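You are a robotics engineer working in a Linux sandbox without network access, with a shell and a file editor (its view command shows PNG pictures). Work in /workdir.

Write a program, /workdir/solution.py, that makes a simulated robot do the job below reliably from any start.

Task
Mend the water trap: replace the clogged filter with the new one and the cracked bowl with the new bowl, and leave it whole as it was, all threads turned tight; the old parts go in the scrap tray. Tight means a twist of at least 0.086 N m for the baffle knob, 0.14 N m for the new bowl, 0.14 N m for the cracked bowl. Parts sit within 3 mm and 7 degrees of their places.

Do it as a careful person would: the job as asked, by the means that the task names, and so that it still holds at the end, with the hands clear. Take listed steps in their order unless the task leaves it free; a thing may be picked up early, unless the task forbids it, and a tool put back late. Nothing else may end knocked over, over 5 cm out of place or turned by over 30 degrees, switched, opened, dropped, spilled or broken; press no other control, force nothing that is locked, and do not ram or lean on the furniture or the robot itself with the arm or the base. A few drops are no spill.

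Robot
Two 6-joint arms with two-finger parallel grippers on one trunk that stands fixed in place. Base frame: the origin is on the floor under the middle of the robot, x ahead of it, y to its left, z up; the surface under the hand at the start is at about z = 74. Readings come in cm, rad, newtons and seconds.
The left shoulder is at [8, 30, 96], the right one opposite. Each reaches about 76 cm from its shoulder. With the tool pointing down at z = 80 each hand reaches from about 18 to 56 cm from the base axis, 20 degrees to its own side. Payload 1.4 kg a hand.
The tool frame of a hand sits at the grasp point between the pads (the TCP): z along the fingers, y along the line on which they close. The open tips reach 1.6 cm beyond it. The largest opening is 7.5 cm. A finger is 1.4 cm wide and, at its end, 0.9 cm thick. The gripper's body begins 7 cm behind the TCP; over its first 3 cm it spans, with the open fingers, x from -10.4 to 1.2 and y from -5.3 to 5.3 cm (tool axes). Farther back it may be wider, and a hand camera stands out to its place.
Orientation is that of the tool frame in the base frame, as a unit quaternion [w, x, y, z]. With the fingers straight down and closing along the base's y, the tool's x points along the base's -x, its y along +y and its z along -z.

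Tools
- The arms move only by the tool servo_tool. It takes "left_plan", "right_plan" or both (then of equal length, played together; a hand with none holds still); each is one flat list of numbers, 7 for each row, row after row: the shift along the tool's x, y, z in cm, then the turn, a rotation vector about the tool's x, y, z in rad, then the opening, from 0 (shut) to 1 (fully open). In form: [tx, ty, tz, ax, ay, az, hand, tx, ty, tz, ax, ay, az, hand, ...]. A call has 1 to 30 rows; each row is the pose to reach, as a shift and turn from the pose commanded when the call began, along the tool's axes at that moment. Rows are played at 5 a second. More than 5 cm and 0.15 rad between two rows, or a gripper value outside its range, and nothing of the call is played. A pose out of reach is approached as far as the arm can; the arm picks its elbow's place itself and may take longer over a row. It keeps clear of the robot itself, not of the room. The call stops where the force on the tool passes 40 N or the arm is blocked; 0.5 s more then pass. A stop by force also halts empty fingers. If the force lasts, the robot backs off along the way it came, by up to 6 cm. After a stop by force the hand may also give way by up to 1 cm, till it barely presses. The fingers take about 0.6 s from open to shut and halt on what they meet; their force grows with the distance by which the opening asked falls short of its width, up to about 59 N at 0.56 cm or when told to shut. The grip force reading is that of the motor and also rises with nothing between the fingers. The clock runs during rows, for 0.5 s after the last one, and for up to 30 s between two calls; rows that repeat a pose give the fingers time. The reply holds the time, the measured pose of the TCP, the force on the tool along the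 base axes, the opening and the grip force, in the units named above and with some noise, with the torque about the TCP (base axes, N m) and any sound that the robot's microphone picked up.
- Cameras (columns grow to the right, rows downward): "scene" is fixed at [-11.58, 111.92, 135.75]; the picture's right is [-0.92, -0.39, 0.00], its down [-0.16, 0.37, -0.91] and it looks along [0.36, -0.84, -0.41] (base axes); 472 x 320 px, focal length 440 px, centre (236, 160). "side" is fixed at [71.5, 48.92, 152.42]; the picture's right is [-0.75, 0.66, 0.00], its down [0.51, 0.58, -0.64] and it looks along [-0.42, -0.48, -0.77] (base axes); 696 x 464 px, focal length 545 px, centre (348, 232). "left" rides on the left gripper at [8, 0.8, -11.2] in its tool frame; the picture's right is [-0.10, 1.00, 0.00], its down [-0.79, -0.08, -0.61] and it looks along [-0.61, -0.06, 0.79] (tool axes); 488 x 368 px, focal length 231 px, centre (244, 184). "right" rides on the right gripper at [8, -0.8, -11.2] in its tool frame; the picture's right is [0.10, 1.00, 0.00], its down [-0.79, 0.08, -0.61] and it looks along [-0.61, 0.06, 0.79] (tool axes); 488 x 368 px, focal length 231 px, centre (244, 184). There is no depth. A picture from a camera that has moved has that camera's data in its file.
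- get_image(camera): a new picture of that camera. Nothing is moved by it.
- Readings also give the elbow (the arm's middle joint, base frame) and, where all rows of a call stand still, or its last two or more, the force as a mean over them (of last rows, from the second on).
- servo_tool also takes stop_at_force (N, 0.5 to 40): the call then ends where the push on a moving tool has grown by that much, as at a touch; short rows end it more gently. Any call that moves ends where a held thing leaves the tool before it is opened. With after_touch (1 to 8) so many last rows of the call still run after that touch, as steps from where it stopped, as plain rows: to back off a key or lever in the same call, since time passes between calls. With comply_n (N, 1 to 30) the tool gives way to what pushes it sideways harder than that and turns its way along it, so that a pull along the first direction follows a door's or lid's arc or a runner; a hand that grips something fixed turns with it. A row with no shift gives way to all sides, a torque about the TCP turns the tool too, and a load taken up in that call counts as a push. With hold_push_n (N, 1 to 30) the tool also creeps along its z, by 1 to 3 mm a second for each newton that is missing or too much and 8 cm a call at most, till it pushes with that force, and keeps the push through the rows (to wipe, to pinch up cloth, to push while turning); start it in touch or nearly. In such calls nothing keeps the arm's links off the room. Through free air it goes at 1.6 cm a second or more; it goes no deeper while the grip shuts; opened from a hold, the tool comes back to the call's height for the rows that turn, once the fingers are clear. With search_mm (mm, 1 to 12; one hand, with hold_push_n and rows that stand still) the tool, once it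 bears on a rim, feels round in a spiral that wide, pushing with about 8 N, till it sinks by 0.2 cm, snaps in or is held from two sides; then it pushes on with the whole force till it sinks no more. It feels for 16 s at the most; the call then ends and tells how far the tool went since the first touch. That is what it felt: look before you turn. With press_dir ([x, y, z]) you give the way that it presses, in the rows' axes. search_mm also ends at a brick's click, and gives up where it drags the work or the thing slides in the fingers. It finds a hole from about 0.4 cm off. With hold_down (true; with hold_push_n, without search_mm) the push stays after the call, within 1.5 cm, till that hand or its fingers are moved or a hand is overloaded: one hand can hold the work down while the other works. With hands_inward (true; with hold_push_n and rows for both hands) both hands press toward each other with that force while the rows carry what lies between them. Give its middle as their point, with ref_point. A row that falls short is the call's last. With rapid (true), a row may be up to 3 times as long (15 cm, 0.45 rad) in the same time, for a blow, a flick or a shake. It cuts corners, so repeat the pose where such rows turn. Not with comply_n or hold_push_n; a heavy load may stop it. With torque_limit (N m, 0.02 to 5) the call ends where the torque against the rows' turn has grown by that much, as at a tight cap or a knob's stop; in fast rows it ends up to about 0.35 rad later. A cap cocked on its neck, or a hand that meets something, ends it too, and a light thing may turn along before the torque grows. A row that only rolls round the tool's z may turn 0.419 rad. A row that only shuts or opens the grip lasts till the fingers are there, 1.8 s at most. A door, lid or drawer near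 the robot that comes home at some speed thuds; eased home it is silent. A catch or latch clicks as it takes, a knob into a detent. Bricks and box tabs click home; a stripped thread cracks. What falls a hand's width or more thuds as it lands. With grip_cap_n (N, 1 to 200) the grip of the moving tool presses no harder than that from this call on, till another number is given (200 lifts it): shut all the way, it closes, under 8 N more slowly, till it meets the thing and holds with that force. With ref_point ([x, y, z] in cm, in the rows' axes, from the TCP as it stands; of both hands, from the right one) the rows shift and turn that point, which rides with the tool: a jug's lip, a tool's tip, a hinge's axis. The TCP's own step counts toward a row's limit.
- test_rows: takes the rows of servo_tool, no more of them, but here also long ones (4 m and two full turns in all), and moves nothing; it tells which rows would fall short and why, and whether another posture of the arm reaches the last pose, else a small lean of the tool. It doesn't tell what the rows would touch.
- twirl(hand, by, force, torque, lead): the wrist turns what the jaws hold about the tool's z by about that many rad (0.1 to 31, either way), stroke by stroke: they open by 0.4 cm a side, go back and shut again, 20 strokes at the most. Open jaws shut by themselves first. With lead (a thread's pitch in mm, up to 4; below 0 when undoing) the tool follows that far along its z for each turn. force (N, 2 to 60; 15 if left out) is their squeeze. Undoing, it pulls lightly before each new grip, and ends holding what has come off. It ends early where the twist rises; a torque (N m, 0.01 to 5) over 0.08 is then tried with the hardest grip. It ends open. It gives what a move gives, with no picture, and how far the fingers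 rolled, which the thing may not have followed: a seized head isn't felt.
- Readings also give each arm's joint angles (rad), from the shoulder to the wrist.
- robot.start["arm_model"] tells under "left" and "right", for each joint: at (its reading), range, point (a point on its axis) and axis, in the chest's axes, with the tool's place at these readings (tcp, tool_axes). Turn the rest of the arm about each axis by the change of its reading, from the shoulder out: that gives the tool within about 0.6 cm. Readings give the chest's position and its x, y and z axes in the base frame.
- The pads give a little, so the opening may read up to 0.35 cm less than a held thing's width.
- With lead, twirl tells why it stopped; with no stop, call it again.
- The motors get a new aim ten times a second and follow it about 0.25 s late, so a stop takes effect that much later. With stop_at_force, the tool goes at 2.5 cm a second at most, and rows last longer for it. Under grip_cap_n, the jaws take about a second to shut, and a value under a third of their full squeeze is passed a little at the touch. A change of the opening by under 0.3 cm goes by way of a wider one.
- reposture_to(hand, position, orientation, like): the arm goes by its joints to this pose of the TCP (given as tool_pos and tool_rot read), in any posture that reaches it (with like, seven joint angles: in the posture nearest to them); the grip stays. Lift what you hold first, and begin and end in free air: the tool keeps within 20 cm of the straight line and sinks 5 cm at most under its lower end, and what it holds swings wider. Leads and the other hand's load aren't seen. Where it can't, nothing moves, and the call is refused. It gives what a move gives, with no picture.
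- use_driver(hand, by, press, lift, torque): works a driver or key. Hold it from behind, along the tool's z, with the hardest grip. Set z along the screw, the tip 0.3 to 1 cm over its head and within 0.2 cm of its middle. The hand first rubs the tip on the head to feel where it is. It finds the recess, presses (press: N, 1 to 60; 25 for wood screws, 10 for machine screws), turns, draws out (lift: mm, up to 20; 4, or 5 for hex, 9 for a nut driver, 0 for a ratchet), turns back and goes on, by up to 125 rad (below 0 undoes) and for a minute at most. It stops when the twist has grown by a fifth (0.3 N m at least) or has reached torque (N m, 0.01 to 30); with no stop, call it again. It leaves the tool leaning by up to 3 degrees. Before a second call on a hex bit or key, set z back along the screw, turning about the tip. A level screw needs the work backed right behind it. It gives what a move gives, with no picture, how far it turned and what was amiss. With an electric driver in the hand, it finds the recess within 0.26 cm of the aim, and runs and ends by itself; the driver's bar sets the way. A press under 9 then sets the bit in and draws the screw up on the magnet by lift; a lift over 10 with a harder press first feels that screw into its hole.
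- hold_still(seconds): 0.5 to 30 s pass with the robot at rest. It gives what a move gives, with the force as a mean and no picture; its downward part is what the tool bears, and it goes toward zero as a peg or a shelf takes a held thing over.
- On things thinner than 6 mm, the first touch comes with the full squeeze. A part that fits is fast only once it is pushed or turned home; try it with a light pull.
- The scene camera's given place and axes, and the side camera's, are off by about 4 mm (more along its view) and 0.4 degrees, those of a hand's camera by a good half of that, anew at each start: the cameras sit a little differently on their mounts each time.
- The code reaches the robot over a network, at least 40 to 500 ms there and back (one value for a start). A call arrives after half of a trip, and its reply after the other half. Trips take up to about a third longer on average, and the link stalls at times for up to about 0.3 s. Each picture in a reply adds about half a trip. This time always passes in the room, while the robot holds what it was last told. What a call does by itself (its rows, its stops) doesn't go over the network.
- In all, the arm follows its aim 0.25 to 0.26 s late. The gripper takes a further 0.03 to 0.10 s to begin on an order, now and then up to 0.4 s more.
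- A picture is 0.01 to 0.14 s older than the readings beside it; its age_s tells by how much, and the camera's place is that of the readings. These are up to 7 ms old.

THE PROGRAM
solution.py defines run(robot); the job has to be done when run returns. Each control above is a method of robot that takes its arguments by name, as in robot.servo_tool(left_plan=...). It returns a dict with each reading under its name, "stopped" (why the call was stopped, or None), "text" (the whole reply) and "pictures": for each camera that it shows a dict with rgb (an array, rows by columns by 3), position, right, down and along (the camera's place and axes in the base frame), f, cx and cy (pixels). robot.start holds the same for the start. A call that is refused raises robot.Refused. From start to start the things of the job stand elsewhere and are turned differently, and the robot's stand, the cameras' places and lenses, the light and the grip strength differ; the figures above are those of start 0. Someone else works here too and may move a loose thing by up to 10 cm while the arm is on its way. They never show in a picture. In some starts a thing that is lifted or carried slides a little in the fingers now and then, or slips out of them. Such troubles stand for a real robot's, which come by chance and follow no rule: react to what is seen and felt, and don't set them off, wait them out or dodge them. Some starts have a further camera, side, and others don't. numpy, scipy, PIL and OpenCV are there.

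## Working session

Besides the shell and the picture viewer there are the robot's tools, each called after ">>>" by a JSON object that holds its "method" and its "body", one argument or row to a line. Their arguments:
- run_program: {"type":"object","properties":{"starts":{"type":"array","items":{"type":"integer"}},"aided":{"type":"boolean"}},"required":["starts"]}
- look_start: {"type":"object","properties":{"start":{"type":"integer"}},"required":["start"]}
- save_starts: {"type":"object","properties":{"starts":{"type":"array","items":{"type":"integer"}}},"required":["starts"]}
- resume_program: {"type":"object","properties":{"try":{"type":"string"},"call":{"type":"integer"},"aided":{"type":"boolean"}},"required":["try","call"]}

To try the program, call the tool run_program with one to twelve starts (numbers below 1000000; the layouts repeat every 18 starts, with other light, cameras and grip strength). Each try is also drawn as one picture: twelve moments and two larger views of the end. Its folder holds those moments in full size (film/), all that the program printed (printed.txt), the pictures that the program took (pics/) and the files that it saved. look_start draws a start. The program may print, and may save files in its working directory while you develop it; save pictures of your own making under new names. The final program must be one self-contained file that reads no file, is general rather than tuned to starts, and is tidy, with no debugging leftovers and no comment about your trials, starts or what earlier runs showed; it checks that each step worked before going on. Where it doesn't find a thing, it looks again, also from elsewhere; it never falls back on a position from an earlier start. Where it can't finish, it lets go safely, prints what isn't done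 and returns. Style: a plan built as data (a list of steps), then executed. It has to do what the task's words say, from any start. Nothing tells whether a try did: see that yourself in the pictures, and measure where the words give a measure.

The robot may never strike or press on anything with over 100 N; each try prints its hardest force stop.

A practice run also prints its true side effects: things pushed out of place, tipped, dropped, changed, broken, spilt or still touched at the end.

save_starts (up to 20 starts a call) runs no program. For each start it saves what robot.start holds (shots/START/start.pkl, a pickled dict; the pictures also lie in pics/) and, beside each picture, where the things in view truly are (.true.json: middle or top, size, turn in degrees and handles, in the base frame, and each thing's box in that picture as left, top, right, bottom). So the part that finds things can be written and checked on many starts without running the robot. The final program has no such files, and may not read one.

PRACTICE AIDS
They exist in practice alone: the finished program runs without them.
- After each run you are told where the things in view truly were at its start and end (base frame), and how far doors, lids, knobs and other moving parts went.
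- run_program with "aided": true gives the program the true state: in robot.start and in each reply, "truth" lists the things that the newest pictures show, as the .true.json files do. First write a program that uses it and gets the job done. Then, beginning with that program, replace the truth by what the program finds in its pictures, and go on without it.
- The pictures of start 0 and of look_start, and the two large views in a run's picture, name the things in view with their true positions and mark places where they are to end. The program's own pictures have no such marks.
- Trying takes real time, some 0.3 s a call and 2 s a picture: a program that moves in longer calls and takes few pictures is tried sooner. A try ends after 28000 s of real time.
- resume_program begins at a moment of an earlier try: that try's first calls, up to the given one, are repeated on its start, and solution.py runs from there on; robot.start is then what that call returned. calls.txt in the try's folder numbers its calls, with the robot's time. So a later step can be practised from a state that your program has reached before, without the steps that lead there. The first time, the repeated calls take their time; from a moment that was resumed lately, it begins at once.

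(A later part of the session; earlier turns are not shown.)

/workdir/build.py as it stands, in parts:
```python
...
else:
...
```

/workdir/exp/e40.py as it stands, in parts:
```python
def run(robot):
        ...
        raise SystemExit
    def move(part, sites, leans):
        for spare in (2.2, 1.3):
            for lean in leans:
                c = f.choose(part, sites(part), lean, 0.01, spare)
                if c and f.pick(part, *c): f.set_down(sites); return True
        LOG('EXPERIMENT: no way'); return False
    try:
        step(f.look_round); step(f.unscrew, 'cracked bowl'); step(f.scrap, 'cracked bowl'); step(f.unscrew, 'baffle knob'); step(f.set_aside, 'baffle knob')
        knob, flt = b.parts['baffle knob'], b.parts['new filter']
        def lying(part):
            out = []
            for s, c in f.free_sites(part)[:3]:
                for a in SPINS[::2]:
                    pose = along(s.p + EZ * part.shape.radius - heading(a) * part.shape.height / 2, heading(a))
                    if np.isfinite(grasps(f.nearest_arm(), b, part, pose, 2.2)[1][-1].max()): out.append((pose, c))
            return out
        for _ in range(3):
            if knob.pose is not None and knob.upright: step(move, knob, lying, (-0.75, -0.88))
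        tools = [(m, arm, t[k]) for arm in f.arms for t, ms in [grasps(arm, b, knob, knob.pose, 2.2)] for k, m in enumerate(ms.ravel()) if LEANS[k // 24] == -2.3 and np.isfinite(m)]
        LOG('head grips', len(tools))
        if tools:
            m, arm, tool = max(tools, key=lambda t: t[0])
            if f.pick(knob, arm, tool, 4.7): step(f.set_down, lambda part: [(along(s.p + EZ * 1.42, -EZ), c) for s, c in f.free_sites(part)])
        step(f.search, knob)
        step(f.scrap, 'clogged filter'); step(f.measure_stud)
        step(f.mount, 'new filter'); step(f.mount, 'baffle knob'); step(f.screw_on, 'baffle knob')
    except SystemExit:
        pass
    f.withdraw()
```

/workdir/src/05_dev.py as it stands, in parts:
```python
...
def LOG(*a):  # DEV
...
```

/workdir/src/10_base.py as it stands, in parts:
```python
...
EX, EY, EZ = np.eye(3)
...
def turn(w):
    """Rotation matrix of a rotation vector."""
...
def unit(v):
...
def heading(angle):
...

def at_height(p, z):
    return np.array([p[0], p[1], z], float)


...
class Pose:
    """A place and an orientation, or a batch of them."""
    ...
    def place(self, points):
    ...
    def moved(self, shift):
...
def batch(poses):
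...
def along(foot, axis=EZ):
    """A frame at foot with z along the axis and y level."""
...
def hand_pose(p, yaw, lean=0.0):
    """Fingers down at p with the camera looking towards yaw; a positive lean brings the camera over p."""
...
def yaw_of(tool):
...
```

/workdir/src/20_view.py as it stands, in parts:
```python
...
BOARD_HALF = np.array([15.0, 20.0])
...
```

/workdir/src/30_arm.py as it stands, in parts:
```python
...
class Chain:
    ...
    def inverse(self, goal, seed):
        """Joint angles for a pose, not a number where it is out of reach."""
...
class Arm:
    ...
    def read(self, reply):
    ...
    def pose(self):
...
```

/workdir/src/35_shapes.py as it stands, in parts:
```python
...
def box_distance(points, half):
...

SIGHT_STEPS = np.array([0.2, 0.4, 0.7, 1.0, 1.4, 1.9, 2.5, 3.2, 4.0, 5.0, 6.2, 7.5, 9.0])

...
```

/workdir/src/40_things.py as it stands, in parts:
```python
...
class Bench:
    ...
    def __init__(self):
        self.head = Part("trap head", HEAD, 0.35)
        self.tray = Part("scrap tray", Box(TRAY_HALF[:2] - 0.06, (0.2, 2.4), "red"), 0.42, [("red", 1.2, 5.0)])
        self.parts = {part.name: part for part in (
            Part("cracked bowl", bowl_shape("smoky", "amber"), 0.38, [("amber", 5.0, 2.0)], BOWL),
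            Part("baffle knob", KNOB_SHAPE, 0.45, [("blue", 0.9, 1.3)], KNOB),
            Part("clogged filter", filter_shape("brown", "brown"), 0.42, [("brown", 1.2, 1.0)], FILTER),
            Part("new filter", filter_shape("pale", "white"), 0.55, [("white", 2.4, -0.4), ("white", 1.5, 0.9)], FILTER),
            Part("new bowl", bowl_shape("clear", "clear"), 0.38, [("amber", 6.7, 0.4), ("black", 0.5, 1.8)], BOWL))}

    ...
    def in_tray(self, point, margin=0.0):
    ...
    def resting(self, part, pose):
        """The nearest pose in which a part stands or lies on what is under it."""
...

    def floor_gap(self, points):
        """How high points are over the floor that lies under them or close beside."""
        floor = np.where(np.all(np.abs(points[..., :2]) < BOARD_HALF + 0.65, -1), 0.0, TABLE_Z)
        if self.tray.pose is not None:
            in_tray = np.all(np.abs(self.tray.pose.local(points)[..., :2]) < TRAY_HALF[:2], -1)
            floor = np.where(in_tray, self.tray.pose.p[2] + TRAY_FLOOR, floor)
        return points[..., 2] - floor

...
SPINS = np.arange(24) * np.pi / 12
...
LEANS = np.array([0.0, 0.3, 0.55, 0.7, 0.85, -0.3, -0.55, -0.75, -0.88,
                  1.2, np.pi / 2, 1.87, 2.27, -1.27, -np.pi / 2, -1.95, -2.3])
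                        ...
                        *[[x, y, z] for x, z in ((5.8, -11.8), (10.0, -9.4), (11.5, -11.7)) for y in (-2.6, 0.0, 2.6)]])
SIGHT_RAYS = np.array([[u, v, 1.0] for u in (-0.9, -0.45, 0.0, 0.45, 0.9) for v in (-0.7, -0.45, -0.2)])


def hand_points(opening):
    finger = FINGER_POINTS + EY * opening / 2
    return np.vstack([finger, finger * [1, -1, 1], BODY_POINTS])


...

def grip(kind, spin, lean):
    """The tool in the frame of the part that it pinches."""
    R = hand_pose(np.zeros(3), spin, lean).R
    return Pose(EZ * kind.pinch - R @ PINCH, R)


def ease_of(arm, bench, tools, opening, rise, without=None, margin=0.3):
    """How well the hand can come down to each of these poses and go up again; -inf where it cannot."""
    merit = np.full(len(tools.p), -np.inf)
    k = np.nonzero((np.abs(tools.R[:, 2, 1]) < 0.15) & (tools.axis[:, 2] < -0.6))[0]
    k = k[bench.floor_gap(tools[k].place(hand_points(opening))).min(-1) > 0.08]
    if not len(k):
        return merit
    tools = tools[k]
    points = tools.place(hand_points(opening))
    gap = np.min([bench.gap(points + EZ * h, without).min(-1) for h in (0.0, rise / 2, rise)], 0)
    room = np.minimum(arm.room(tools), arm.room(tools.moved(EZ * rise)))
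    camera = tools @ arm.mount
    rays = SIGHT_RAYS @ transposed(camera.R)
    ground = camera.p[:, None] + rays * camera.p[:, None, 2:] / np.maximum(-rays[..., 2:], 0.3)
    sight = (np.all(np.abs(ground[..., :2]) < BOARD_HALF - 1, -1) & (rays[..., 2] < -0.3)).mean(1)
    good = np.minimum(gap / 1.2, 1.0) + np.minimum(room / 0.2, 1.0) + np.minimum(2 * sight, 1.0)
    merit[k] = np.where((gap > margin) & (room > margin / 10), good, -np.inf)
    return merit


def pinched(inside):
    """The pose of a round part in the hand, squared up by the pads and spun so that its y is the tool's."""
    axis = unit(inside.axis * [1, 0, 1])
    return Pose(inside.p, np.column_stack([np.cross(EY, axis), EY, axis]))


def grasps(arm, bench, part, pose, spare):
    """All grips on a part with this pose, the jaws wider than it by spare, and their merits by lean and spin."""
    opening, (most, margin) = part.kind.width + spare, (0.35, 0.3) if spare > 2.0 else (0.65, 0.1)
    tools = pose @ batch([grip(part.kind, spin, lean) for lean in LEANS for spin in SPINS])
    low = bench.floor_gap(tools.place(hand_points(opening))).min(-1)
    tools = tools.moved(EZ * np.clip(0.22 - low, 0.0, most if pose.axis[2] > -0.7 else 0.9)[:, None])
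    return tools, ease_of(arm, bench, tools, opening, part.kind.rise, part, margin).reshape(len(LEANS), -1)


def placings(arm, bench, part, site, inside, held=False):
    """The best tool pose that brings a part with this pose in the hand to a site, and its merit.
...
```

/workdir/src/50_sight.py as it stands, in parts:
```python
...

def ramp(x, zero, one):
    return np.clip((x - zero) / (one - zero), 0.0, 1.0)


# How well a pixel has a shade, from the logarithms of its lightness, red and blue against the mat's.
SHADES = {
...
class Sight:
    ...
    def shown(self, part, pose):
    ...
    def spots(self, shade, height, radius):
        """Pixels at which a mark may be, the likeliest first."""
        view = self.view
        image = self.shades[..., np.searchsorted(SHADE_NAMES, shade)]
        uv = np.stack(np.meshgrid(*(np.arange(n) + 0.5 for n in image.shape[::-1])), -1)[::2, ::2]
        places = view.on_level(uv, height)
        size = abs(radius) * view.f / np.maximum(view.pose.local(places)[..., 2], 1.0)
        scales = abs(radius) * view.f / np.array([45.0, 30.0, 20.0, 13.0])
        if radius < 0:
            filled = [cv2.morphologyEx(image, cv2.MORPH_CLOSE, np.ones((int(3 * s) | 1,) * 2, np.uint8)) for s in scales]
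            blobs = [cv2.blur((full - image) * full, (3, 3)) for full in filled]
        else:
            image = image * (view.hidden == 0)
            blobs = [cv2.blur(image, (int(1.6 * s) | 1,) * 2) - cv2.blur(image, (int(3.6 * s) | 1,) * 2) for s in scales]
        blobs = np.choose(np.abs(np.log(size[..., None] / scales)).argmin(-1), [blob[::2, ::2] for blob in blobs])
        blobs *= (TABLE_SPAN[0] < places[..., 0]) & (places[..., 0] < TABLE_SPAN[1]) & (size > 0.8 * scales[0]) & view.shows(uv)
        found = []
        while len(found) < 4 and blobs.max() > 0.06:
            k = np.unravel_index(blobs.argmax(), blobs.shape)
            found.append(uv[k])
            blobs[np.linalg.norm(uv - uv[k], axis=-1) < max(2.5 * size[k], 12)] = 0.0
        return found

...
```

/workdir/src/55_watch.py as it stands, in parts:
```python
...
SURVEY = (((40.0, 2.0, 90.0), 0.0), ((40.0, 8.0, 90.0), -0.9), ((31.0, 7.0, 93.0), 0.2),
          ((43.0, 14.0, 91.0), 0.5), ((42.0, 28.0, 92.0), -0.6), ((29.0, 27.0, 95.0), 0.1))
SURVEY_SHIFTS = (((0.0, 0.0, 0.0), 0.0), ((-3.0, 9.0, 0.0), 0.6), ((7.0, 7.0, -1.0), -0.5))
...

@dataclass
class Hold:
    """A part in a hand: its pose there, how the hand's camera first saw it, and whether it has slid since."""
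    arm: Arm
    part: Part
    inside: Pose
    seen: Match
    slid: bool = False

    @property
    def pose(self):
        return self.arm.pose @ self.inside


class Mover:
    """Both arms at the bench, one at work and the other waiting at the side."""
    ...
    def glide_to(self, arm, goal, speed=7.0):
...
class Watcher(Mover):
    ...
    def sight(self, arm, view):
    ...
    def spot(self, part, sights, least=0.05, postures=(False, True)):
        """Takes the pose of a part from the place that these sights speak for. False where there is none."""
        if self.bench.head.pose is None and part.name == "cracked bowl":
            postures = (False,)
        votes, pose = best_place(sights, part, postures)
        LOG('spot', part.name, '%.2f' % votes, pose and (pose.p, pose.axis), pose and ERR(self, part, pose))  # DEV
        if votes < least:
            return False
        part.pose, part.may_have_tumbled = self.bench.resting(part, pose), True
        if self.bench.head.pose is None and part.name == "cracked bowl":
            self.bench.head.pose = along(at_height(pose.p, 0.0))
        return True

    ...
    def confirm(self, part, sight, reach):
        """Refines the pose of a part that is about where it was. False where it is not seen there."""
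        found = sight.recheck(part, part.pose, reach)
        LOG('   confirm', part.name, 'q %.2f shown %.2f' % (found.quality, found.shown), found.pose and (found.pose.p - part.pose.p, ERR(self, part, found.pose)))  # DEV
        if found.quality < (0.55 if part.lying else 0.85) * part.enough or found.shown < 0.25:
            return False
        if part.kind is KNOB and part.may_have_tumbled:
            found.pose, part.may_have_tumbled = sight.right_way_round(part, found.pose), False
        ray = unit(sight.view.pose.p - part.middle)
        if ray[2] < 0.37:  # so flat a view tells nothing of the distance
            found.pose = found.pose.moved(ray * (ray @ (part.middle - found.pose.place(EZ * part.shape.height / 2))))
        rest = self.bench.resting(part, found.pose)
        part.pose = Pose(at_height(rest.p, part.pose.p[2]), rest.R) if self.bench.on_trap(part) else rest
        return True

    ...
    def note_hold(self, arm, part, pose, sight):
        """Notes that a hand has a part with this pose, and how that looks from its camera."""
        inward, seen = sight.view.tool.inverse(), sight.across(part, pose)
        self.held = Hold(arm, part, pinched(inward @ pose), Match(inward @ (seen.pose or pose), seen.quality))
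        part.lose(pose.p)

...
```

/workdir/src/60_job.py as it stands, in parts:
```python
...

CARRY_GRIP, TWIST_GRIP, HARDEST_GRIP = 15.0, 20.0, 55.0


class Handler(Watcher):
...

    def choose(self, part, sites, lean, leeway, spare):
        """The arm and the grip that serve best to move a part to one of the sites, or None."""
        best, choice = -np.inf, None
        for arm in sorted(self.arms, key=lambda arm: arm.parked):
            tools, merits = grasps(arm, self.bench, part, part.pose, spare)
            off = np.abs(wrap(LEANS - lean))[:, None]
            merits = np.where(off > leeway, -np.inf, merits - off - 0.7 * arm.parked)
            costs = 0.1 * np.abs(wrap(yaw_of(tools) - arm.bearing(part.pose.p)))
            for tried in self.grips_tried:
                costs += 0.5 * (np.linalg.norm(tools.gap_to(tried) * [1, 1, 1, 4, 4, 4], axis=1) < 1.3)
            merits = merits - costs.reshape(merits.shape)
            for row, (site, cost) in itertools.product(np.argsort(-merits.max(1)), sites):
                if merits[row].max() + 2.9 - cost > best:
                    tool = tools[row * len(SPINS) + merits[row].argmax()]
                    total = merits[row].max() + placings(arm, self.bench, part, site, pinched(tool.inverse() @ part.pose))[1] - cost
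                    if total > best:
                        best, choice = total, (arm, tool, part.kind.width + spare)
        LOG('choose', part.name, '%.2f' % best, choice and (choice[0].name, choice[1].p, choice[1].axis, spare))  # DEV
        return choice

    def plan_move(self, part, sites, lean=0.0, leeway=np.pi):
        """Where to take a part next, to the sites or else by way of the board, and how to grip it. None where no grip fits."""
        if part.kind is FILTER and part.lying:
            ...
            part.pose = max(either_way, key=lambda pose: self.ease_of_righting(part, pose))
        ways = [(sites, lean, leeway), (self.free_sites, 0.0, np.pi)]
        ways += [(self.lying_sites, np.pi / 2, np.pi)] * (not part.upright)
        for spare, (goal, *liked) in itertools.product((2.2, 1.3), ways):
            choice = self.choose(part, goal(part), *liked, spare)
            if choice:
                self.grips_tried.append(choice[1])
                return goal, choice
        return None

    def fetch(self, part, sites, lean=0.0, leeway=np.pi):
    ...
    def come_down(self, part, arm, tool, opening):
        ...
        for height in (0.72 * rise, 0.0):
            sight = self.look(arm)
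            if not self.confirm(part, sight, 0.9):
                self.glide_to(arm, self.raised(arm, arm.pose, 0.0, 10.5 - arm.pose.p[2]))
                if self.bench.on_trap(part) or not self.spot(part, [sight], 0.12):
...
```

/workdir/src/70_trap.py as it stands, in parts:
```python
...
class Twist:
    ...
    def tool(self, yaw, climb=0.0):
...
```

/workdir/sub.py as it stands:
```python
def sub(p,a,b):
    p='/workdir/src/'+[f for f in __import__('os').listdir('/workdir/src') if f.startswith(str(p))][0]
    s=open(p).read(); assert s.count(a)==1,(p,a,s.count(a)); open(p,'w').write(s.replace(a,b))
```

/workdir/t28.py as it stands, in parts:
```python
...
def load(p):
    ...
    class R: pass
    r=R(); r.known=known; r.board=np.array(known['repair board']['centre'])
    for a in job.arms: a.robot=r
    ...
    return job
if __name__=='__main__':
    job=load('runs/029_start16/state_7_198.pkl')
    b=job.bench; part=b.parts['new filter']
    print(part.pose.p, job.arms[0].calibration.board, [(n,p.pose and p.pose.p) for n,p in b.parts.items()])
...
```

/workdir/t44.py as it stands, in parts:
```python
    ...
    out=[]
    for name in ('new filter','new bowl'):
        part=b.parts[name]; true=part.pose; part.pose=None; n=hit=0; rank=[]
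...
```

```bash
cd /workdir && python3 - <<'EOF'
from sub import sub
# longer sight lines
sub(35,'6.2, 7.5, 9.0])','6.2, 7.5, 9.0, 10.5, 12.0])')
# thin tips against the hand's body
sub(40,'''    def floor_gap(self, points):''','''    def tips(self, without=None):
        """The tops of things; the thin ones could pass between the points that stand for a hand."""
        return [part.pose.place(EZ * part.shape.rings[-1][0]) for part in (self.head, *self.parts.values())
                if part.pose is not None and part is not without]

    def floor_gap(self, points):''')
sub(40,'''SIGHT_RAYS = ''','''BODY_BOXES = (((-4.6, 0.0, -13.4), (6.2, 6.0, 7.0)), ((6.5, 0.0, -12.8), (5.0, 2.6, 3.0)))
SIGHT_RAYS = ''')
sub(40,'''def grip(kind, spin, lean):
    """The tool in the frame of the part that it pinches."""
    R = hand_pose(np.zeros(3), spin, lean).R
''','''def grip(kind, spin, lean, skew=0.0):
    """The tool in the frame of the part that it pinches; with skew, the jaws have to square the part up."""
    R = hand_pose(np.zeros(3), spin, lean).R @ turn(EX * skew)
''')
sub(40,'''    points = tools.place(hand_points(opening))
    gap = np.min([bench.gap(points + EZ * h, without).min(-1) for h in (0.0, rise / 2, rise)], 0)
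''','''    gap = np.min([clearance(bench, tools.moved(EZ * h), opening, without) for h in (0.0, rise / 2, rise)], 0)
''')
sub(40,'''def ease_of(arm,''','''def clearance(bench, tools, opening, without):
    """How far the hand is from the nearest thing in each of these poses."""
    tips = tools.inverse().place(bench.tips(without))
    gaps = [box_distance(tips - centre, half) - 0.3 for centre, half in BODY_BOXES]
    return np.hstack([bench.gap(tools.place(hand_points(opening)), without), *gaps]).min(-1)


def ease_of(arm,''')
sub(40,'''def pinched(inside):
    """The pose of a round part in the hand, squared up by the pads and spun so that its y is the tool's."""
    axis = unit(inside.axis * [1, 0, 1])
    return Pose(inside.p, np.column_stack([np.cross(EY, axis), EY, axis]))


def grasps(arm, bench, part, pose, spare):
    """All grips on a part with this pose, the jaws wider than it by spare, and their merits by lean and spin."""
    opening, (most, margin) = part.kind.width + spare, (0.35, 0.3) if spare > 2.0 else (0.65, 0.1)
    tools = pose @ batch([grip(part.kind, spin, lean) for lean in LEANS for spin in SPINS])
    low = bench.floor_gap(tools.place(hand_points(opening))).min(-1)
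    tools = tools.moved(EZ * np.clip(0.22 - low, 0.0, most if pose.axis[2] > -0.7 else 0.9)[:, None])
    return tools, ease_of(arm, bench, tools, opening, part.kind.rise, part, margin).reshape(len(LEANS), -1)
''','''def pinched(part, inside):
    """The pose of a round part in the hand, squared up by the pads and spun so that its y is the tool's."""
    axis, half = unit(inside.axis * [1, 0, 1]), part.shape.height / 2
    return Pose(inside.place(EZ * half) - axis * half, np.column_stack([np.cross(EY, axis), EY, axis]))


def view_of(arm, bench, part, middle, tools):
    """How well the camera sees a part from each of these poses, from 0 to 1: past other things, and from above."""
    eyes = (tools @ arm.mount).p
    free = bench.gap(middle + (eyes - middle)[:, None] * np.linspace(0.2, 1.0, 12)[:, None], part).min(-1)
    return ramp(free, -0.3, 0.7) * ramp(unit(eyes - middle)[:, 2], -0.4, 0.6)


def grasps(arm, bench, part, pose, manner):
    """All grips of this manner on a part with this pose, and their merits by lean and spin."""
    kind = part.kind
    opening = kind.width + manner.spare
    tools = pose @ batch([grip(kind, spin, lean, manner.skew) for lean in LEANS for spin in SPINS])
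    low = bench.floor_gap(tools.place(hand_points(opening))).min(-1)
    tools = tools.moved(EZ * np.clip(0.22 - low, 0.0, manner.higher if pose.axis[2] > -0.7 else 0.9)[:, None])
    merit = ease_of(arm, bench, tools, opening, kind.rise, part, manner.margin) - manner.cost
    k = np.isfinite(merit)
    for height in (0.0, 0.7 * kind.rise) * bool(k.any()):
        merit[k] -= 2 * (1 - view_of(arm, bench, part, pose.place(EZ * part.shape.height / 2), tools[k].moved(EZ * height)))
    return tools, merit.reshape(len(LEANS), -1)
'''.replace('view_of','sight_of'))
sub(40,'''def hand_points(opening):''','''@dataclass
class Manner:
    """A way to go for a part: the jaws wider than it by spare, so far from other things, and at most so much higher than usual."""
    spare: float
    margin: float
    higher: float
    cost: float
    skew: float = 0.0


MANNERS = (Manner(2.2, 0.3, 0.35, 0.0), Manner(1.3, 0.1, 0.65, 2.5),
           Manner(1.8, 0.2, 0.65, 1.0, 0.12), Manner(1.8, 0.2, 0.65, 1.0, -0.12))


def hand_points(opening):''')
sub(50,'''def ramp(x, zero, one):
    return np.clip((x - zero) / (one - zero), 0.0, 1.0)


''','')
sub(10,'''def at_height(p, z):''','''def ramp(x, zero, one):
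    return np.clip((x - zero) / (one - zero), 0.0, 1.0)


def at_height(p, z):''')
sub(50,'len(found) < 4 and','len(found) < 8 and')
sub(55,'pinched(inward @ pose)','pinched(part, inward @ pose)')
sub(55,'''        if ray[2] < 0.37:  # so flat a view tells nothing of the distance
            found.pose = found.pose.moved(ray * (ray @ (part.middle - found.pose.place(EZ * part.shape.height / 2))))
''','''        nearer = ray @ (found.pose.place(EZ * part.shape.height / 2) - part.middle)
        found.pose = found.pose.moved(-ray * nearer * ramp(ray[2], 0.6, 0.35))  # a flat view tells little of the distance
''')
sub(55,'''((42.0, 28.0, 92.0), -0.6), ((29.0, 27.0, 95.0), 0.1))''','''((42.0, 28.0, 92.0), -0.6), ((29.0, 27.0, 95.0), 0.1),
          ((28.0, 20.0, 92.0), 1.2), ((27.0, 12.0, 92.0), -1.4))''')
sub(60,'''part, pose, 2.2)[1]''','''part, pose, MANNERS[0])[1]''')
sub(60,'''    def choose(self, part, sites, lean, leeway, spare):
        """The arm and the grip that serve best to move a part to one of the sites, or None."""
        best, choice = -np.inf, None
        for arm in sorted(self.arms, key=lambda arm: arm.parked):
            tools, merits = grasps(arm, self.bench, part, part.pose, spare)
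''','''    def choose(self, part, manner, sites, lean, leeway, best):
        """The arm and the grip that serve best to move a part to one of the sites, if their merit beats best, and that merit."""
        choice = None
        for arm in sorted(self.arms, key=lambda arm: arm.parked):
            tools, merits = grasps(arm, self.bench, part, part.pose, manner)
''')
sub(60,'''                    total = merits[row].max() + placings(arm, self.bench, part, site, pinched(tool.inverse() @ part.pose))[1] - cost
                    if total > best:
                        best, choice = total, (arm, tool, part.kind.width + spare)
        LOG('choose', part.name, '%.2f' % best, choice and (choice[0].name, choice[1].p, choice[1].axis, spare))  # DEV
        return choice
''','''                    inside = pinched(part, tool.inverse() @ part.pose)
                    total = merits[row].max() + placings(arm, self.bench, part, site, inside)[1] - cost
                    if total > best:
                        best, choice = total, (arm, tool, part.kind.width + manner.spare)
        LOG('choose', part.name, '%.2f' % best, choice and (choice[0].name, choice[1].p, choice[1].axis, manner.spare, manner.skew))  # DEV
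        return choice, best
''')
sub(60,'''        ways = [(sites, lean, leeway), (self.free_sites, 0.0, np.pi)]
        ways += [(self.lying_sites, np.pi / 2, np.pi)] * (not part.upright)
        for spare, (goal, *liked) in itertools.product((2.2, 1.3), ways):
            choice = self.choose(part, goal(part), *liked, spare)
            if choice:
                self.grips_tried.append(choice[1])
                return goal, choice
        return None
''','''        ways = [(sites, 0.0, lean, leeway), (self.free_sites, DETOUR, 0.0, np.pi)]
        ways += [(self.lying_sites, 3 * DETOUR, np.pi / 2, np.pi)] * (not part.upright)
        best, move = -np.inf, None
        for (goal, detour, *liked), manner in itertools.product(ways, MANNERS):
            if BEST_MERIT - detour - manner.cost > best and not (manner.skew and goal == self.trap_sites):
                choice, best = self.choose(part, manner, [(site, cost + detour) for site, cost in goal(part)], *liked, best)
                move = (goal, choice) if choice else move
        if move:
            self.grips_tried.append(move[1][1])
        return move
''')
sub(60,'''CARRY_GRIP, TWIST_GRIP, HARDEST_GRIP = 15.0, 20.0, 55.0
''','''CARRY_GRIP, TWIST_GRIP, HARDEST_GRIP = 15.0, 20.0, 55.0
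BEST_MERIT, DETOUR = 5.8, 2.5
''')
sub(60,'''            if not self.confirm(part, sight, 0.9):
                self.glide_to(arm, self.raised''','''            if not self.confirm(part, sight, 0.9) and sight.shown(part, part.pose) > 0.3:
                self.glide_to(arm, self.raised''')
EOF
grep -n "skew" src/*.py | head -20
```

```text
src/10_base.py:31:def skew(a):
src/30_arm.py:26:        for j, K in enumerate(map(skew, self.axes)):
src/30_arm.py:99:        base[:3, 3:] = -skew(frame.R @ (tool.p - self.chain.points[0]))
src/30_arm.py:381:            carry[:3, 3:] = -skew(seen.p - camera.p)
src/40_things.py:195:    skew: float = 0.0
src/40_things.py:212:def grip(kind, spin, lean, skew=0.0):
src/40_things.py:213:    """The tool in the frame of the part that it pinches; with skew, the jaws have to square the part up."""
src/40_things.py:214:    R = hand_pose(np.zeros(3), spin, lean).R @ turn(EX * skew)
src/40_things.py:261:    tools = pose @ batch([grip(kind, spin, lean, manner.skew) for lean in LEANS for spin in SPINS])
src/60_job.py:71:        LOG('choose', part.name, '%.2f' % best, choice and (choice[0].name, choice[1].p, choice[1].axis, manner.spare, manner.skew))  # DEV
src/60_job.py:83:            if BEST_MERIT - detour - manner.cost > best and not (manner.skew and goal == self.trap_sites):
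```

```bash
cd /workdir && python3 - <<'EOF'
from sub import sub
sub(40,'    skew: float = 0.0','    cant: float = 0.0')
sub(40,'''def grip(kind, spin, lean, skew=0.0):
    """The tool in the frame of the part that it pinches; with skew, the jaws have to square the part up."""
    R = hand_pose(np.zeros(3), spin, lean).R @ turn(EX * skew)''','''def grip(kind, spin, lean, cant=0.0):
    """The tool in the frame of the part that it pinches; canted jaws square the part up as they shut."""
    R = hand_pose(np.zeros(3), spin, lean).R @ turn(EX * cant)''')
sub(40,'lean, manner.skew)','lean, manner.cant)')
sub(60,'manner.spare, manner.skew))','manner.spare, manner.cant))')
sub(60,'not (manner.skew and','not (manner.cant and')
sub(60,'''    def plan_move(self, part, sites, lean=0.0, leeway=np.pi):''','''    def plan_move(self, part, sites, lean=0.0, leeway=np.pi, detour=DETOUR):''')
sub(60,'''        ways = [(sites, 0.0, lean, leeway), (self.free_sites, DETOUR, 0.0, np.pi)]
        ways += [(self.lying_sites, 3 * DETOUR, np.pi / 2, np.pi)] * (not part.upright)
        best, move = -np.inf, None
        for (goal, detour, *liked), manner in itertools.product(ways, MANNERS):
            if BEST_MERIT - detour - manner.cost > best and not (manner.cant and goal == self.trap_sites):
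                choice, best = self.choose(part, manner, [(site, cost + detour) for site, cost in goal(part)], *liked, best)
                move = (goal, choice) if choice else move
''','''        ways = [(sites, 0.0, lean, leeway), (self.free_sites, detour, 0.0, np.pi)]
        ways += [(self.lying_sites, detour + 2 * DETOUR, np.pi / 2, np.pi)] * (not part.upright)
        best, move = -np.inf, None
        for (goal, extra, *liked), manner in itertools.product(ways, MANNERS):
            if BEST_MERIT - extra - manner.cost > best and not (manner.cant and goal == self.trap_sites):
                choice, best = self.choose(part, manner, [(site, cost + extra) for site, cost in goal(part)], *liked, best)
                move = (goal, choice) if choice else move
''')
sub(60,'''leeway if attempt < 4 else np.pi)''','''leeway if attempt < 4 else np.pi, DETOUR + attempt)''')
EOF
cat > t29.py <<'EOF'
exec(open('t28.py').read().replace("__name__=='__main__'","False"))
import json,time
LOG=lambda *a:None
job=load('runs/029_start16/state_7_198.pkl'); b=job.bench
def layout(s):
    T={}
    for f in glob.glob(f'shots/{s}/pics/*.true.json'):
        for t in json.load(open(f))['things']:
            if 'centre' in t: T[t['name']]=t
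    return T
def setup(s,rng=None):
    T=layout(s); B=np.array(T['repair board']['centre'])
    for a in job.arms:
        a.calibration.board=B.copy(); a.calibration.x[a.calibration.SHOULDER]=0; a.parked=a.name=='right'
        if rng: a.calibration.x[:6]=rng.normal(0,1,6)*[0.012,0.012,0.012,0.04,0.04,0.04]
    W=lambda n: np.array(T[n]['centre'])-B
    b.head.pose=along(at_height(W('cracked bowl'),0))
    b.tray.pose=Pose(at_height(W('scrap tray'),0),turn(EZ*np.radians(T['scrap tray']['yaw']+90)))
    for n in ('new filter','new bowl'):
        p=b.parts[n]; p.pose=along(W(n)-EZ*p.shape.height/2); p.pose=b.resting(p,p.pose)
    for n in ('cracked bowl','clogged filter','baffle knob'): b.parts[n].pose=None
    job.grips_tried=[]
    return B
def plan(part):
    m=job.plan_move(part,job.trap_sites,part.kind.lean,part.kind.leeway)
    if not m: return 'NONE'
    g,(arm,tool,op)=m
    return '%s %s spare %.1f lean %.2f yaw %.1f'%(g.__name__[:4],arm.name[0],op-part.kind.width,np.arcsin(np.clip(tool.R[2,0],-1,1)),yaw_of(tool))
if __name__=='__main__' and len(sys.argv)==1:
    rng=np.random.default_rng(0)
    for s in range(18):
      for r in (None,rng,rng)[:3 if s in (0,1,2,14,16) else 1]:
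        setup(s,r); t=time.time()
        print(s,plan(b.parts['new filter']),'|',plan(b.parts['new bowl']),'%.1fs'%(time.time()-t),flush=True)
elif __name__=='__main__':
    rng=np.random.default_rng(int(sys.argv[1])); n=0; import collections; C=collections.Counter()
    while n<int(sys.argv[2]):
        s=rng.integers(18); B=setup(s,rng); name=rng.choice(['new filter','new bowl']); part=b.parts[name]
        p=part.pose.p+heading(rng.uniform(0,6.3))*rng.uniform(3,10)
        if not float(sys.argv[3])<p[0]+B[0]<float(sys.argv[4]): continue
        r=part.shape.radius
        if abs(box_distance(p[:2],BOARD_HALF))<r: continue
        part.pose=b.resting(part,along(at_height(p,0)))
        if b.gap(part.pose.p[None]+EZ*1.0,part)[0]<r+1.0 or b.in_tray(p): continue
        n+=1; x=plan(part); C[x[:4]]+=1
        if not x.startswith('trap') or 'spare 2.2' not in x: print(s,name,part.pose.p+B,x,flush=True)
    print(C)
EOF
python3 t29.py
```

```text
0 trap l spare 2.2 lean 0.30 yaw 0.5 | trap l spare 2.2 lean 0.00 yaw -1.6 1.5s
0 trap l spare 2.2 lean 0.30 yaw 1.0 | trap l spare 2.2 lean 0.00 yaw -1.6 1.4s
0 trap l spare 2.2 lean 0.30 yaw 0.5 | trap l spare 2.2 lean 0.00 yaw -1.6 1.2s
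1 trap l spare 2.2 lean 0.30 yaw 1.3 | trap l spare 2.2 lean 0.00 yaw -0.5 1.9s
1 trap l spare 2.2 lean 0.30 yaw 1.0 | trap l spare 2.2 lean 0.00 yaw -0.5 1.9s
1 trap l spare 2.2 lean 0.55 yaw 1.0 | trap l spare 2.2 lean 0.00 yaw -0.5 1.8s
2 trap r spare 2.2 lean 0.00 yaw 1.3 | trap l spare 2.2 lean 0.00 yaw 0.3 3.1s
2 trap r spare 1.3 lean 0.30 yaw 1.6 | trap l spare 2.2 lean 0.00 yaw 0.3 3.5s
2 trap l spare 1.3 lean 0.00 yaw -1.6 | trap l spare 2.2 lean 0.00 yaw 0.3 3.9s
3 trap l spare 2.2 lean 0.30 yaw 0.5 | trap l spare 2.2 lean 0.55 yaw 1.3 1.9s
4 trap l spare 2.2 lean 0.30 yaw -2.6 | trap l spare 2.2 lean 0.00 yaw 0.8 1.4s
5 trap l spare 2.2 lean 0.30 yaw 1.3 | trap l spare 2.2 lean 0.00 yaw 0.5 1.2s
6 trap l spare 2.2 lean 0.30 yaw -2.6 | trap l spare 2.2 lean 0.30 yaw 1.0 1.7s
7 trap l spare 2.2 lean 0.30 yaw 1.3 | trap l spare 2.2 lean -0.30 yaw -0.3 2.3s
8 trap l spare 2.2 lean 0.30 yaw 0.3 | trap l spare 2.2 lean 0.00 yaw -0.3 1.7s
9 trap l spare 2.2 lean 0.00 yaw -0.5 | trap l spare 2.2 lean 0.00 yaw 0.8 1.9s
10 trap l spare 2.2 lean 0.55 yaw 1.6 | trap l spare 2.2 lean -0.55 yaw -0.5 1.6s
11 trap l spare 2.2 lean 0.30 yaw 0.5 | trap l spare 2.2 lean 0.00 yaw 1.0 1.5s
12 trap l spare 2.2 lean 0.30 yaw 1.0 | trap l spare 2.2 lean 0.00 yaw -0.0 1.8s
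13 trap l spare 2.2 lean 0.30 yaw 1.3 | trap l spare 2.2 lean 0.30 yaw 1.0 1.5s
14 trap l spare 2.2 lean 0.55 yaw 0.8 | trap l spare 2.2 lean 0.00 yaw 1.3 1.3s
14 trap l spare 2.2 lean 0.30 yaw 1.0 | trap l spare 2.2 lean 0.00 yaw 1.0 1.3s
14 trap l spare 2.2 lean 0.55 yaw 1.0 | trap l spare 2.2 lean 0.00 yaw 1.3 1.2s
15 trap l spare 2.2 lean 0.30 yaw 1.0 | trap l spare 2.2 lean 0.00 yaw 0.3 1.8s
16 trap l spare 1.3 lean 0.30 yaw 1.3 | trap l spare 2.2 lean 0.00 yaw -1.6 3.3s
16 trap l spare 1.3 lean 0.30 yaw 1.6 | trap l spare 2.2 lean 0.00 yaw -1.6 3.0s
16 trap l spare 1.3 lean 0.30 yaw 1.3 | trap l spare 2.2 lean 0.00 yaw -1.6 2.2s
17 trap l spare 2.2 lean 0.30 yaw 1.6 | trap l spare 2.2 lean 0.00 yaw 0.3 1.8s
```

```bash
cd /workdir && python3 - <<'EOF'
from sub import sub
sub(40,'''    good = np.minimum(gap / 1.2, 1.0) + np.minimum(room / 0.2, 1.0) + np.minimum(2 * sight, 1.0)
''','''    good = ramp(gap, 0.0, 1.2) + ramp(room, 0.0, 0.2) + ramp(sight, 0.0, 0.5) - 1.5 * ramp(room, 0.05, 0.0)
''')
EOF
(python3 t29.py 1 50 19.5 24; python3 t29.py 2 40 52 62) 2>&1 | cut -c1-120
```

```text
13 new filter [23.24  3.26 74.  ] trap l spare 1.3 lean 0.30 yaw -1.6
13 new filter [21.12  8.31 74.  ] free l spare 1.8 lean 0.30 yaw -1.0
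14 new filter [19.74 33.62 74.  ] trap l spare 1.3 lean 0.55 yaw 0.8
13 new filter [22.58 15.21 74.  ] trap l spare 1.3 lean 0.30 yaw -1.3
16 new filter [20.53 11.39 74.  ] free r spare 1.8 lean 0.00 yaw 1.6
16 new filter [23.44 21.27 74.  ] trap l spare 1.3 lean 0.30 yaw 1.0
16 new filter [20.58 18.06 74.  ] NONE
16 new bowl [19.91  4.4  74.  ] trap l spare 1.3 lean 0.55 yaw -0.8
2 new filter [ 21.53 -11.36  75.  ] free r spare 1.8 lean -0.75 yaw 2.4
13 new filter [22.75 11.03 74.  ] trap l spare 1.3 lean 0.30 yaw -1.3
13 new filter [21.5   3.04 74.  ] trap l spare 1.3 lean 0.30 yaw 1.0
14 new filter [20.61 32.27 74.  ] trap l spare 1.3 lean 0.55 yaw 0.8
16 new filter [21.75  5.96 74.  ] NONE
16 new filter [20.67 18.69 74.  ] free l spare 1.8 lean 0.30 yaw 1.0
Counter({'trap': 44, 'free': 4, 'NONE': 2})
10 new filter [60.24  4.1  75.  ] free l spare 1.8 lean 0.55 yaw 1.6
7 new filter [59.1   4.73 75.  ] free l spare 2.2 lean -0.55 yaw -0.5
Counter({'trap': 38, 'free': 2})
```

```bash
cd /workdir && python3 build.py && df -h /workdir | tail -1 && du -sh runs
```

```text
/dev/vda        252G  4.2G   77G   6% /
2.7G	runs
```

>>> {"method": "run_program", "body": {
  "starts": [110,128,146,107],
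  "aided": true
}}

```text
start 110: the program ran to its end; ended at 1280 s after 507 calls; force stops 0; side effects: none; picture: runs/038_start110/film.png
truly, at the start (base frame, cm): new filter middle [22.1, -6.9, 76.2], turned -167.0 degrees; new bowl middle [37.3, -4.5, 78.6], turned 55.0 degrees; cracked bowl middle [30.5, -3.5, 81.6], turned -90.0 degrees; scrap tray top [31.0, -18.0, 75.4], turned -90.0 degrees; scrap tray middle [31.0, -18.0, 76.2], turned -90.0 degrees; water trap head middle [30.0, -3.5, 78.7], turned -90.0 degrees; repair board middle [35.5, -5.0, 75.0], turned -90.0 degrees; trap leaflet middle [66.3, -5.6, 87.3], turned -91.0 degrees
truly, at the end (base frame, cm): swirl vane middle [30.4, -3.5, 78.6], turned -92.0 degrees; new filter middle [30.5, -3.5, 80.4], turned -140.0 degrees; baffle knob middle [30.5, -3.5, 82.3], turned -22.0 degrees; new bowl middle [30.5, -3.5, 81.6], turned 85.0 degrees; clogged filter middle [33.5, -18.3, 76.6], turned -105.0 degrees; cracked bowl middle [27.3, -17.0, 79.0], turned -78.0 degrees; scrap tray top [31.0, -18.0, 75.4], turned -90.0 degrees; scrap tray middle [31.0, -18.0, 76.2], turned -90.0 degrees; water trap head middle [30.0, -3.5, 78.7], turned -91.0 degrees; repair board middle [35.5, -5.0, 75.0], turned -90.0 degrees
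The water trap is mended.

start 128: the program ran to its end; ended at 1339 s after 463 calls; force stops 0; side effects: none; picture: runs/038_start128/film.png
truly, at the start (base frame, cm): new filter middle [22.1, -6.9, 76.2], turned -167.0 degrees; new bowl middle [37.3, -4.5, 78.6], turned 55.0 degrees; cracked bowl middle [30.5, -3.5, 81.6], turned -90.0 degrees; scrap tray top [31.0, -18.0, 75.4], turned -90.0 degrees; water trap head middle [30.0, -3.5, 78.7], turned -90.0 degrees; scrap tray middle [31.0, -18.0, 76.2], turned -90.0 degrees; repair board middle [35.5, -5.0, 75.0], turned -90.0 degrees; trap leaflet middle [66.3, -5.6, 87.3], turned -91.0 degrees
truly, at the end (base frame, cm): swirl vane middle [30.6, -3.5, 78.6], turned -91.0 degrees; new filter middle [30.5, -3.5, 80.4], turned -140.0 degrees; baffle knob middle [30.5, -3.5, 82.3], turned -36.0 degrees; new bowl middle [30.5, -3.5, 81.6], turned 70.0 degrees; clogged filter middle [33.5, -18.2, 76.6], turned -90.0 degrees; cracked bowl middle [27.1, -17.1, 79.0], turned 125.0 degrees; scrap tray top [31.0, -18.0, 75.4], turned -90.0 degrees; scrap tray middle [31.0, -18.0, 76.2], turned -90.0 degrees; water trap head middle [30.1, -3.5, 78.7], turned -91.0 degrees; repair board middle [35.5, -5.0, 75.0], turned -90.0 degrees
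The water trap is mended.

start 146: the program ran to its end; ended at 1320 s after 478 calls; force stops 0; side effects: none; picture: runs/038_start146/film.png
truly, at the start (base frame, cm): new filter middle [22.1, -6.9, 76.2], turned -167.0 degrees; new bowl middle [37.3, -4.5, 78.6], turned 55.0 degrees; cracked bowl middle [30.5, -3.5, 81.6], turned -90.0 degrees; scrap tray top [31.0, -18.0, 75.4], turned -90.0 degrees; water trap head middle [30.1, -3.5, 78.7], turned -90.0 degrees; scrap tray middle [31.0, -18.0, 76.2], turned -90.0 degrees; repair board middle [35.5, -5.0, 75.0], turned -90.0 degrees; trap leaflet middle [66.3, -5.6, 87.3], turned -91.0 degrees
truly, at the end (base frame, cm): swirl vane middle [30.5, -3.5, 78.6], turned -91.0 degrees; new filter middle [30.5, -3.5, 80.4], turned -139.0 degrees; baffle knob middle [30.5, -3.5, 82.3], turned -24.0 degrees; new bowl middle [30.5, -3.5, 81.6], turned 71.0 degrees; clogged filter middle [33.8, -18.3, 76.6], turned -91.0 degrees; cracked bowl middle [27.3, -17.0, 79.0], turned -29.0 degrees; scrap tray top [31.0, -18.0, 75.4], turned -90.0 degrees; scrap tray middle [31.0, -18.0, 76.2], turned -90.0 degrees; water trap head middle [30.1, -3.5, 78.7], turned -91.0 degrees
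The water trap is mended.

start 107: the program ran to its end; ended at 1310 s after 474 calls; force stops 0; side effects: none; picture: runs/038_start107/film.png
truly, at the start (base frame, cm): new filter middle [53.2, 1.2, 76.2], turned 135.0 degrees; new bowl middle [39.2, 14.2, 78.6], turned -131.0 degrees; cracked bowl middle [40.5, -3.5, 81.6], turned -90.0 degrees; scrap tray top [41.0, -18.0, 75.4], turned -90.0 degrees; scrap tray middle [41.0, -18.0, 76.2], turned -90.0 degrees; water trap head middle [40.0, -3.5, 78.7], turned -90.0 degrees; repair board middle [45.5, -5.0, 75.0], turned -90.0 degrees
truly, at the end (base frame, cm): swirl vane middle [40.4, -3.5, 78.6], turned -93.0 degrees; new filter middle [40.4, -3.5, 80.4], turned 133.0 degrees; baffle knob middle [40.5, -3.5, 82.3], turned -26.0 degrees; new bowl middle [40.5, -3.5, 81.6], turned -88.0 degrees; clogged filter middle [38.4, -16.5, 76.6], turned -1.0 degrees; cracked bowl middle [44.7, -17.8, 79.0], turned -159.0 degrees; scrap tray top [41.0, -18.0, 75.4], turned -90.0 degrees; scrap tray middle [41.0, -18.0, 76.2], turned -90.0 degrees
The water trap is mended.
```

```bash
cd /workdir && for r in runs/038_start110 runs/038_start146 runs/036_start65 runs/037_start105; do echo == $r; awk '/===== (9|11) /{p=1} /===== (10|12) /{p=0} p' $r/log.txt | grep 'stroke w\|=====\|stopped in\|gauge' | cut -c1-120 | sed 's/left hand): the torque.*//; s/right hand): the torque.*//'; done
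```

```text
== runs/038_start110
===== 9 screw the baffle knob tight
   stroke w 2.52 rolled -4.15 [ 0.11 -0.23 -0.12] lag 20 [-0.03, 0.06, 0.07]
   stroke w 2.51 rolled -4.15 [ 0.19 -0.18 -0.11] lag 18 [-0.01, -0.02, 0.04]
   stroke w 2.50 rolled -4.15 [ 0.16 -0.24 -0.09] lag 18 [-0.01, 0.02, 0.08]
   stroke w 2.51 rolled -4.15 [ 0.16 -0.3  -0.05] lag 13 [-0.02, 0.0, 0.05]
   stroke w 2.49 rolled -4.15 [ 0.06 -0.18 -0.09] lag 13 [0.01, 0.0, 0.05]
   stroke w 2.45 rolled -4.15 [ 0.12 -0.23 -0.05] lag 18 [-0.07, -0.01, 0.07]
   stroke w 2.46 rolled -4.15 [ 0.13 -0.2  -0.1 ] lag 15 [-0.03, 0.02, 0.05]
   stroke w 2.45 rolled -4.15 [ 0.13 -0.25 -0.08] lag 16 [-0.05, 0.01, 0.06]
   stroke w 2.46 rolled -4.15 [ 0.11 -0.2  -0.17] lag 13 [-0.03, 0.02, 0.02]
   [389 servo_tool t=1005] stopped in row 7 (
   stroke w 2.44 rolled -0.45 [-0.05  0.1  -0.21] lag -0 [-0.02, 0.06, 0.01]
   stroke w 2.44 rolled -0.77 [ 0.18  0.02 -0.05] lag 41 [0.06, 0.03, 0.23]
   [401 servo_tool t=1039] stopped in row 5 (
   stroke w 2.47 rolled -0.01 [ 0.07 -0.02  0.06] lag -0 [-0.03, -0.02, 0.03]
   gauge baffle knob q 0.81 shown 2.00 (array([ 0.05, -0.01,  6.57]), array([0., 0.]), 'E[ 0.01 -0.01 -0.04] t0')
===== 11 screw the new bowl tight
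   stroke w 4.03 rolled -4.15 [ 0.13 -0.12 -0.04] lag 17 [0.05, -0.04, 0.1]
   stroke w 4.08 rolled -4.14 [ 0.12 -0.2  -0.07] lag 21 [0.04, -0.01, 0.07]
   stroke w 4.09 rolled -4.13 [ 0.1  -0.16 -0.04] lag 36 [0.01, 0.09, 0.26]
   [485 servo_tool t=1227] stopped in row 4 (
   stroke w 4.06 rolled -0.04 [ 0.14  0.11 -0.06] lag -2 [0.13, -0.01, -0.05]
   [492 servo_tool t=1243] stopped in row 14 (
   stroke w 4.03 rolled -0.13 [ 0.15 -0.02  0.12] lag -0 [0.01, 0.01, 0.03]
   gauge new bowl q 0.57 shown 2.00 (array([0.05, 0.02, 3.02]), array([-0.01,  0.  ]), 'E[ 0.01  0.   -0.01] t0')
== runs/038_start146
===== 9 screw the baffle knob tight
   stroke w 2.46 rolled -4.15 [ 0.03 -0.05 -0.12] lag 20 [0.0, -0.04, 0.06]
   stroke w 2.49 rolled -4.14 [ 0.05 -0.07 -0.07] lag 20 [-0.02, 0.04, 0.06]
   stroke w 2.48 rolled -4.14 [ 0.07 -0.02 -0.07] lag 23 [0.0, 0.03, 0.05]
   stroke w 2.53 rolled -4.15 [ 0.05 -0.1  -0.01] lag 20 [-0.04, 0.05, 0.06]
   stroke w 2.51 rolled -4.14 [ 0.02  0.12 -0.03] lag 22 [-0.05, -0.02, 0.04]
   stroke w 2.51 rolled -4.15 [ 0.03 -0.09  0.  ] lag 17 [-0.02, 0.09, 0.07]
   stroke w 2.48 rolled -4.15 [ 0.05 -0.05 -0.12] lag 20 [-0.01, -0.01, 0.06]
   stroke w 2.52 rolled -4.15 [ 0.03 -0.01  0.  ] lag 12 [-0.01, 0.05, 0.06]
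   stroke w 2.50 rolled -4.14 [ 0.09 -0.05 -0.17] lag 24 [0.0, -0.02, 0.06]
   [338 servo_tool t=976] stopped in row 8 (
   stroke w 2.47 rolled -0.63 [ 0.07 -0.05 -0.16] lag 0 [0.07, -0.07, -0.02]
   [345 servo_tool t=994] stopped in row 20 (
   stroke w 2.44 rolled -0.26 [-0.04  0.06 -0.04] lag -0 [0.0, 0.03, 0.02]
   gauge baffle knob q 0.86 shown 2.00 (array([-0.05,  0.03,  6.58]), array([0.  , 0.02]), 'E[ 0.02  0.01 -0.02] t0')
===== 11 screw the new bowl tight
   stroke w 4.09 rolled -4.15 [ 0.07 -0.14 -0.08] lag 15 [0.02, 0.04, 0.05]
   stroke w 4.04 rolled -4.15 [ 0.02 -0.11 -0.01] lag 10 [0.01, 0.11, 0.08]
   [421 servo_tool t=1168] stopped in row 7 (
   stroke w 4.04 rolled -4.11 [ 0.07 -0.18 -0.05] lag 2 [0.01, 0.06, 0.07]
   [428 servo_tool t=1186] stopped in row 16 (
   stroke w 4.09 rolled -0.15 [-0.01 -0.03 -0.09] lag -0 [0.03, 0.03, 0.1]
   gauge new bowl q 0.54 shown 2.00 (array([0.01, 0.01, 3.02]), array([-0.,  0.]), 'E[ 0.01  0.01 -0.01] t0')
== runs/036_start65
===== 9 screw the baffle knob tight
   stroke w 2.46 rolled -3.69 [ 0.06 -0.06 -0.06] lag -27 [0.02, -0.05, 0.08]
   stroke w 2.46 rolled -3.69 [-0.12 -0.19 -0.02] lag -24 [0.02, -0.04, 0.06]
   stroke w 2.47 rolled -3.69 [-0.06 -0.17 -0.01] lag -24 [0.02, -0.02, 0.08]
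   stroke w 2.48 rolled -3.70 [-0.07 -0.13 -0.01] lag -19 [0.08, 0.01, 0.06]
   stroke w 2.48 rolled -3.69 [-0.05 -0.13 -0.1 ] lag -21 [0.05, -0.03, 0.06]
   stroke w 2.53 rolled -3.69 [-0.01 -0.15 -0.03] lag -24 [-0.03, -0.04, 0.09]
   stroke w 2.51 rolled -3.69 [-0.02 -0.16 -0.07] lag -29 [0.0, -0.06, 0.06]
   stroke w 2.51 rolled -3.69 [-0.04 -0.07 -0.06] lag -24 [0.08, 0.04, 0.06]
   stroke w 2.50 rolled -3.70 [-0.05 -0.08  0.  ] lag -19 [0.03, 0.03, 0.1]
   stroke w 2.53 rolled -3.69 [-0.07 -0.18 -0.09] lag -26 [0.04, -0.03, 0.06]
   [341 servo_tool t=1023] stopped in row 10 (
   stroke w 2.51 rolled -0.86 [-0.09 -0.07 -0.13] lag 2 [0.02, -0.01, 0.05]
   stroke w 2.42 rolled -0.76 [-0.01 -0.01 -0.15] lag -46 [0.02, 0.01, 0.41]
   [353 servo_tool t=1061] stopped in row 5 (
   stroke w 2.47 rolled -0.01 [0.05 0.   0.08] lag -0 [0.03, -0.02, 0.06]
   gauge baffle knob q 0.87 shown 2.00 (array([ 0.03, -0.04,  6.59]), array([0.  , 0.01]), 'E[ 0.02 -0.01 -0.02] t0')
===== 11 screw the new bowl tight
   stroke w 4.08 rolled -3.69 [-0.09 -0.1  -0.15] lag -21 [0.01, 0.03, 0.06]
   stroke w 4.03 rolled -3.69 [-0.08 -0.12 -0.12] lag -21 [-0.06, -0.05, 0.07]
   stroke w 4.07 rolled -3.70 [-0.09 -0.12 -0.05] lag -19 [0.01, 0.03, 0.09]
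   [440 servo_tool t=1279] stopped in row 13 (
   stroke w 4.08 rolled -1.23 [-0.07 -0.01 -0.14] lag 2 [-0.05, -0.05, -0.03]
   [447 servo_tool t=1297] stopped in row 25 (
   stroke w 4.03 rolled -0.28 [-0.01 -0.11  0.03] lag -0 [0.0, 0.0, 0.05]
   gauge new bowl q 0.60 shown 2.00 (array([-0.03,  0.03,  3.05]), array([-0., -0.]), 'E[ 0.   -0.    0.02] t0')
== runs/037_start105
===== 9 screw the baffle knob tight
   stroke w 2.46 rolled -4.15 [ 0.03 -0.17 -0.02] lag 17 [-0.07, 0.08, 0.07]
   stroke w 2.47 rolled -4.15 [ 0.03 -0.13 -0.07] lag 8 [0.01, 0.01, 0.06]
   stroke w 2.46 rolled -4.14 [ 0.04 -0.21 -0.03] lag 20 [0.03, 0.06, 0.05]
   stroke w 2.44 rolled -4.15 [ 0.01 -0.13 -0.08] lag 10 [0.04, 0.06, 0.0]
   stroke w 2.48 rolled -4.15 [ 0.02 -0.18  0.02] lag 17 [0.02, 0.07, 0.05]
   stroke w 2.48 rolled -4.14 [ 0.05 -0.24 -0.05] lag 20 [-0.02, 0.05, 0.06]
   stroke w 2.47 rolled -4.15 [ 0.04 -0.2   0.01] lag 17 [0.04, 0.04, 0.06]
   stroke w 2.49 rolled -4.14 [ 0.05 -0.26  0.05] lag 22 [-0.02, 0.04, 0.07]
   stroke w 2.48 rolled -4.15 [ 0.02 -0.23  0.01] lag 18 [-0.02, 0.01, 0.04]
   [364 servo_tool t=977] stopped in row 6 (
   stroke w 2.53 rolled -0.38 [-0.08  0.1  -0.01] lag -2 [-0.04, -0.03, 0.0]
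   stroke w 2.41 rolled -0.76 [ 0.07 -0.02  0.01] lag 52 [0.03, 0.03, 0.38]
   [376 servo_tool t=1014] stopped in row 6 (
   stroke w 2.47 rolled 0.01 [-0.01 -0.1  -0.08] lag -0 [-0.01, 0.02, 0.03]
   gauge baffle knob q 0.88 shown 2.00 (array([0.06, 0.03, 6.59]), array([-0.02,  0.01]), 'E[ 0.04 -0.01 -0.02] t0')
===== 11 screw the new bowl tight
   stroke w 4.03 rolled -4.14 [ 0.03 -0.18 -0.05] lag 20 [0.03, 0.05, 0.07]
   stroke w 4.06 rolled -4.15 [ 0.03 -0.25 -0.05] lag 10 [0.01, 0.12, 0.09]
   stroke w 4.10 rolled -4.13 [-0.01 -0.19 -0.01] lag 37 [0.04, 0.05, 0.31]
   [460 servo_tool t=1205] stopped in row 4 (
   stroke w 4.10 rolled -0.04 [0.01 0.08 0.04] lag -2 [0.06, -0.07, -0.07]
   [467 servo_tool t=1221] stopped in row 11 (
   stroke w 4.02 rolled -0.09 [0.19 0.02 0.15] lag 2 [-0.02, 0.01, 0.03]
   gauge new bowl q 0.52 shown 2.00 (array([0.04, 0.03, 3.06]), array([-0.01,  0.  ]), 'E[ 0.01 -0.01  0.03] t0')
```

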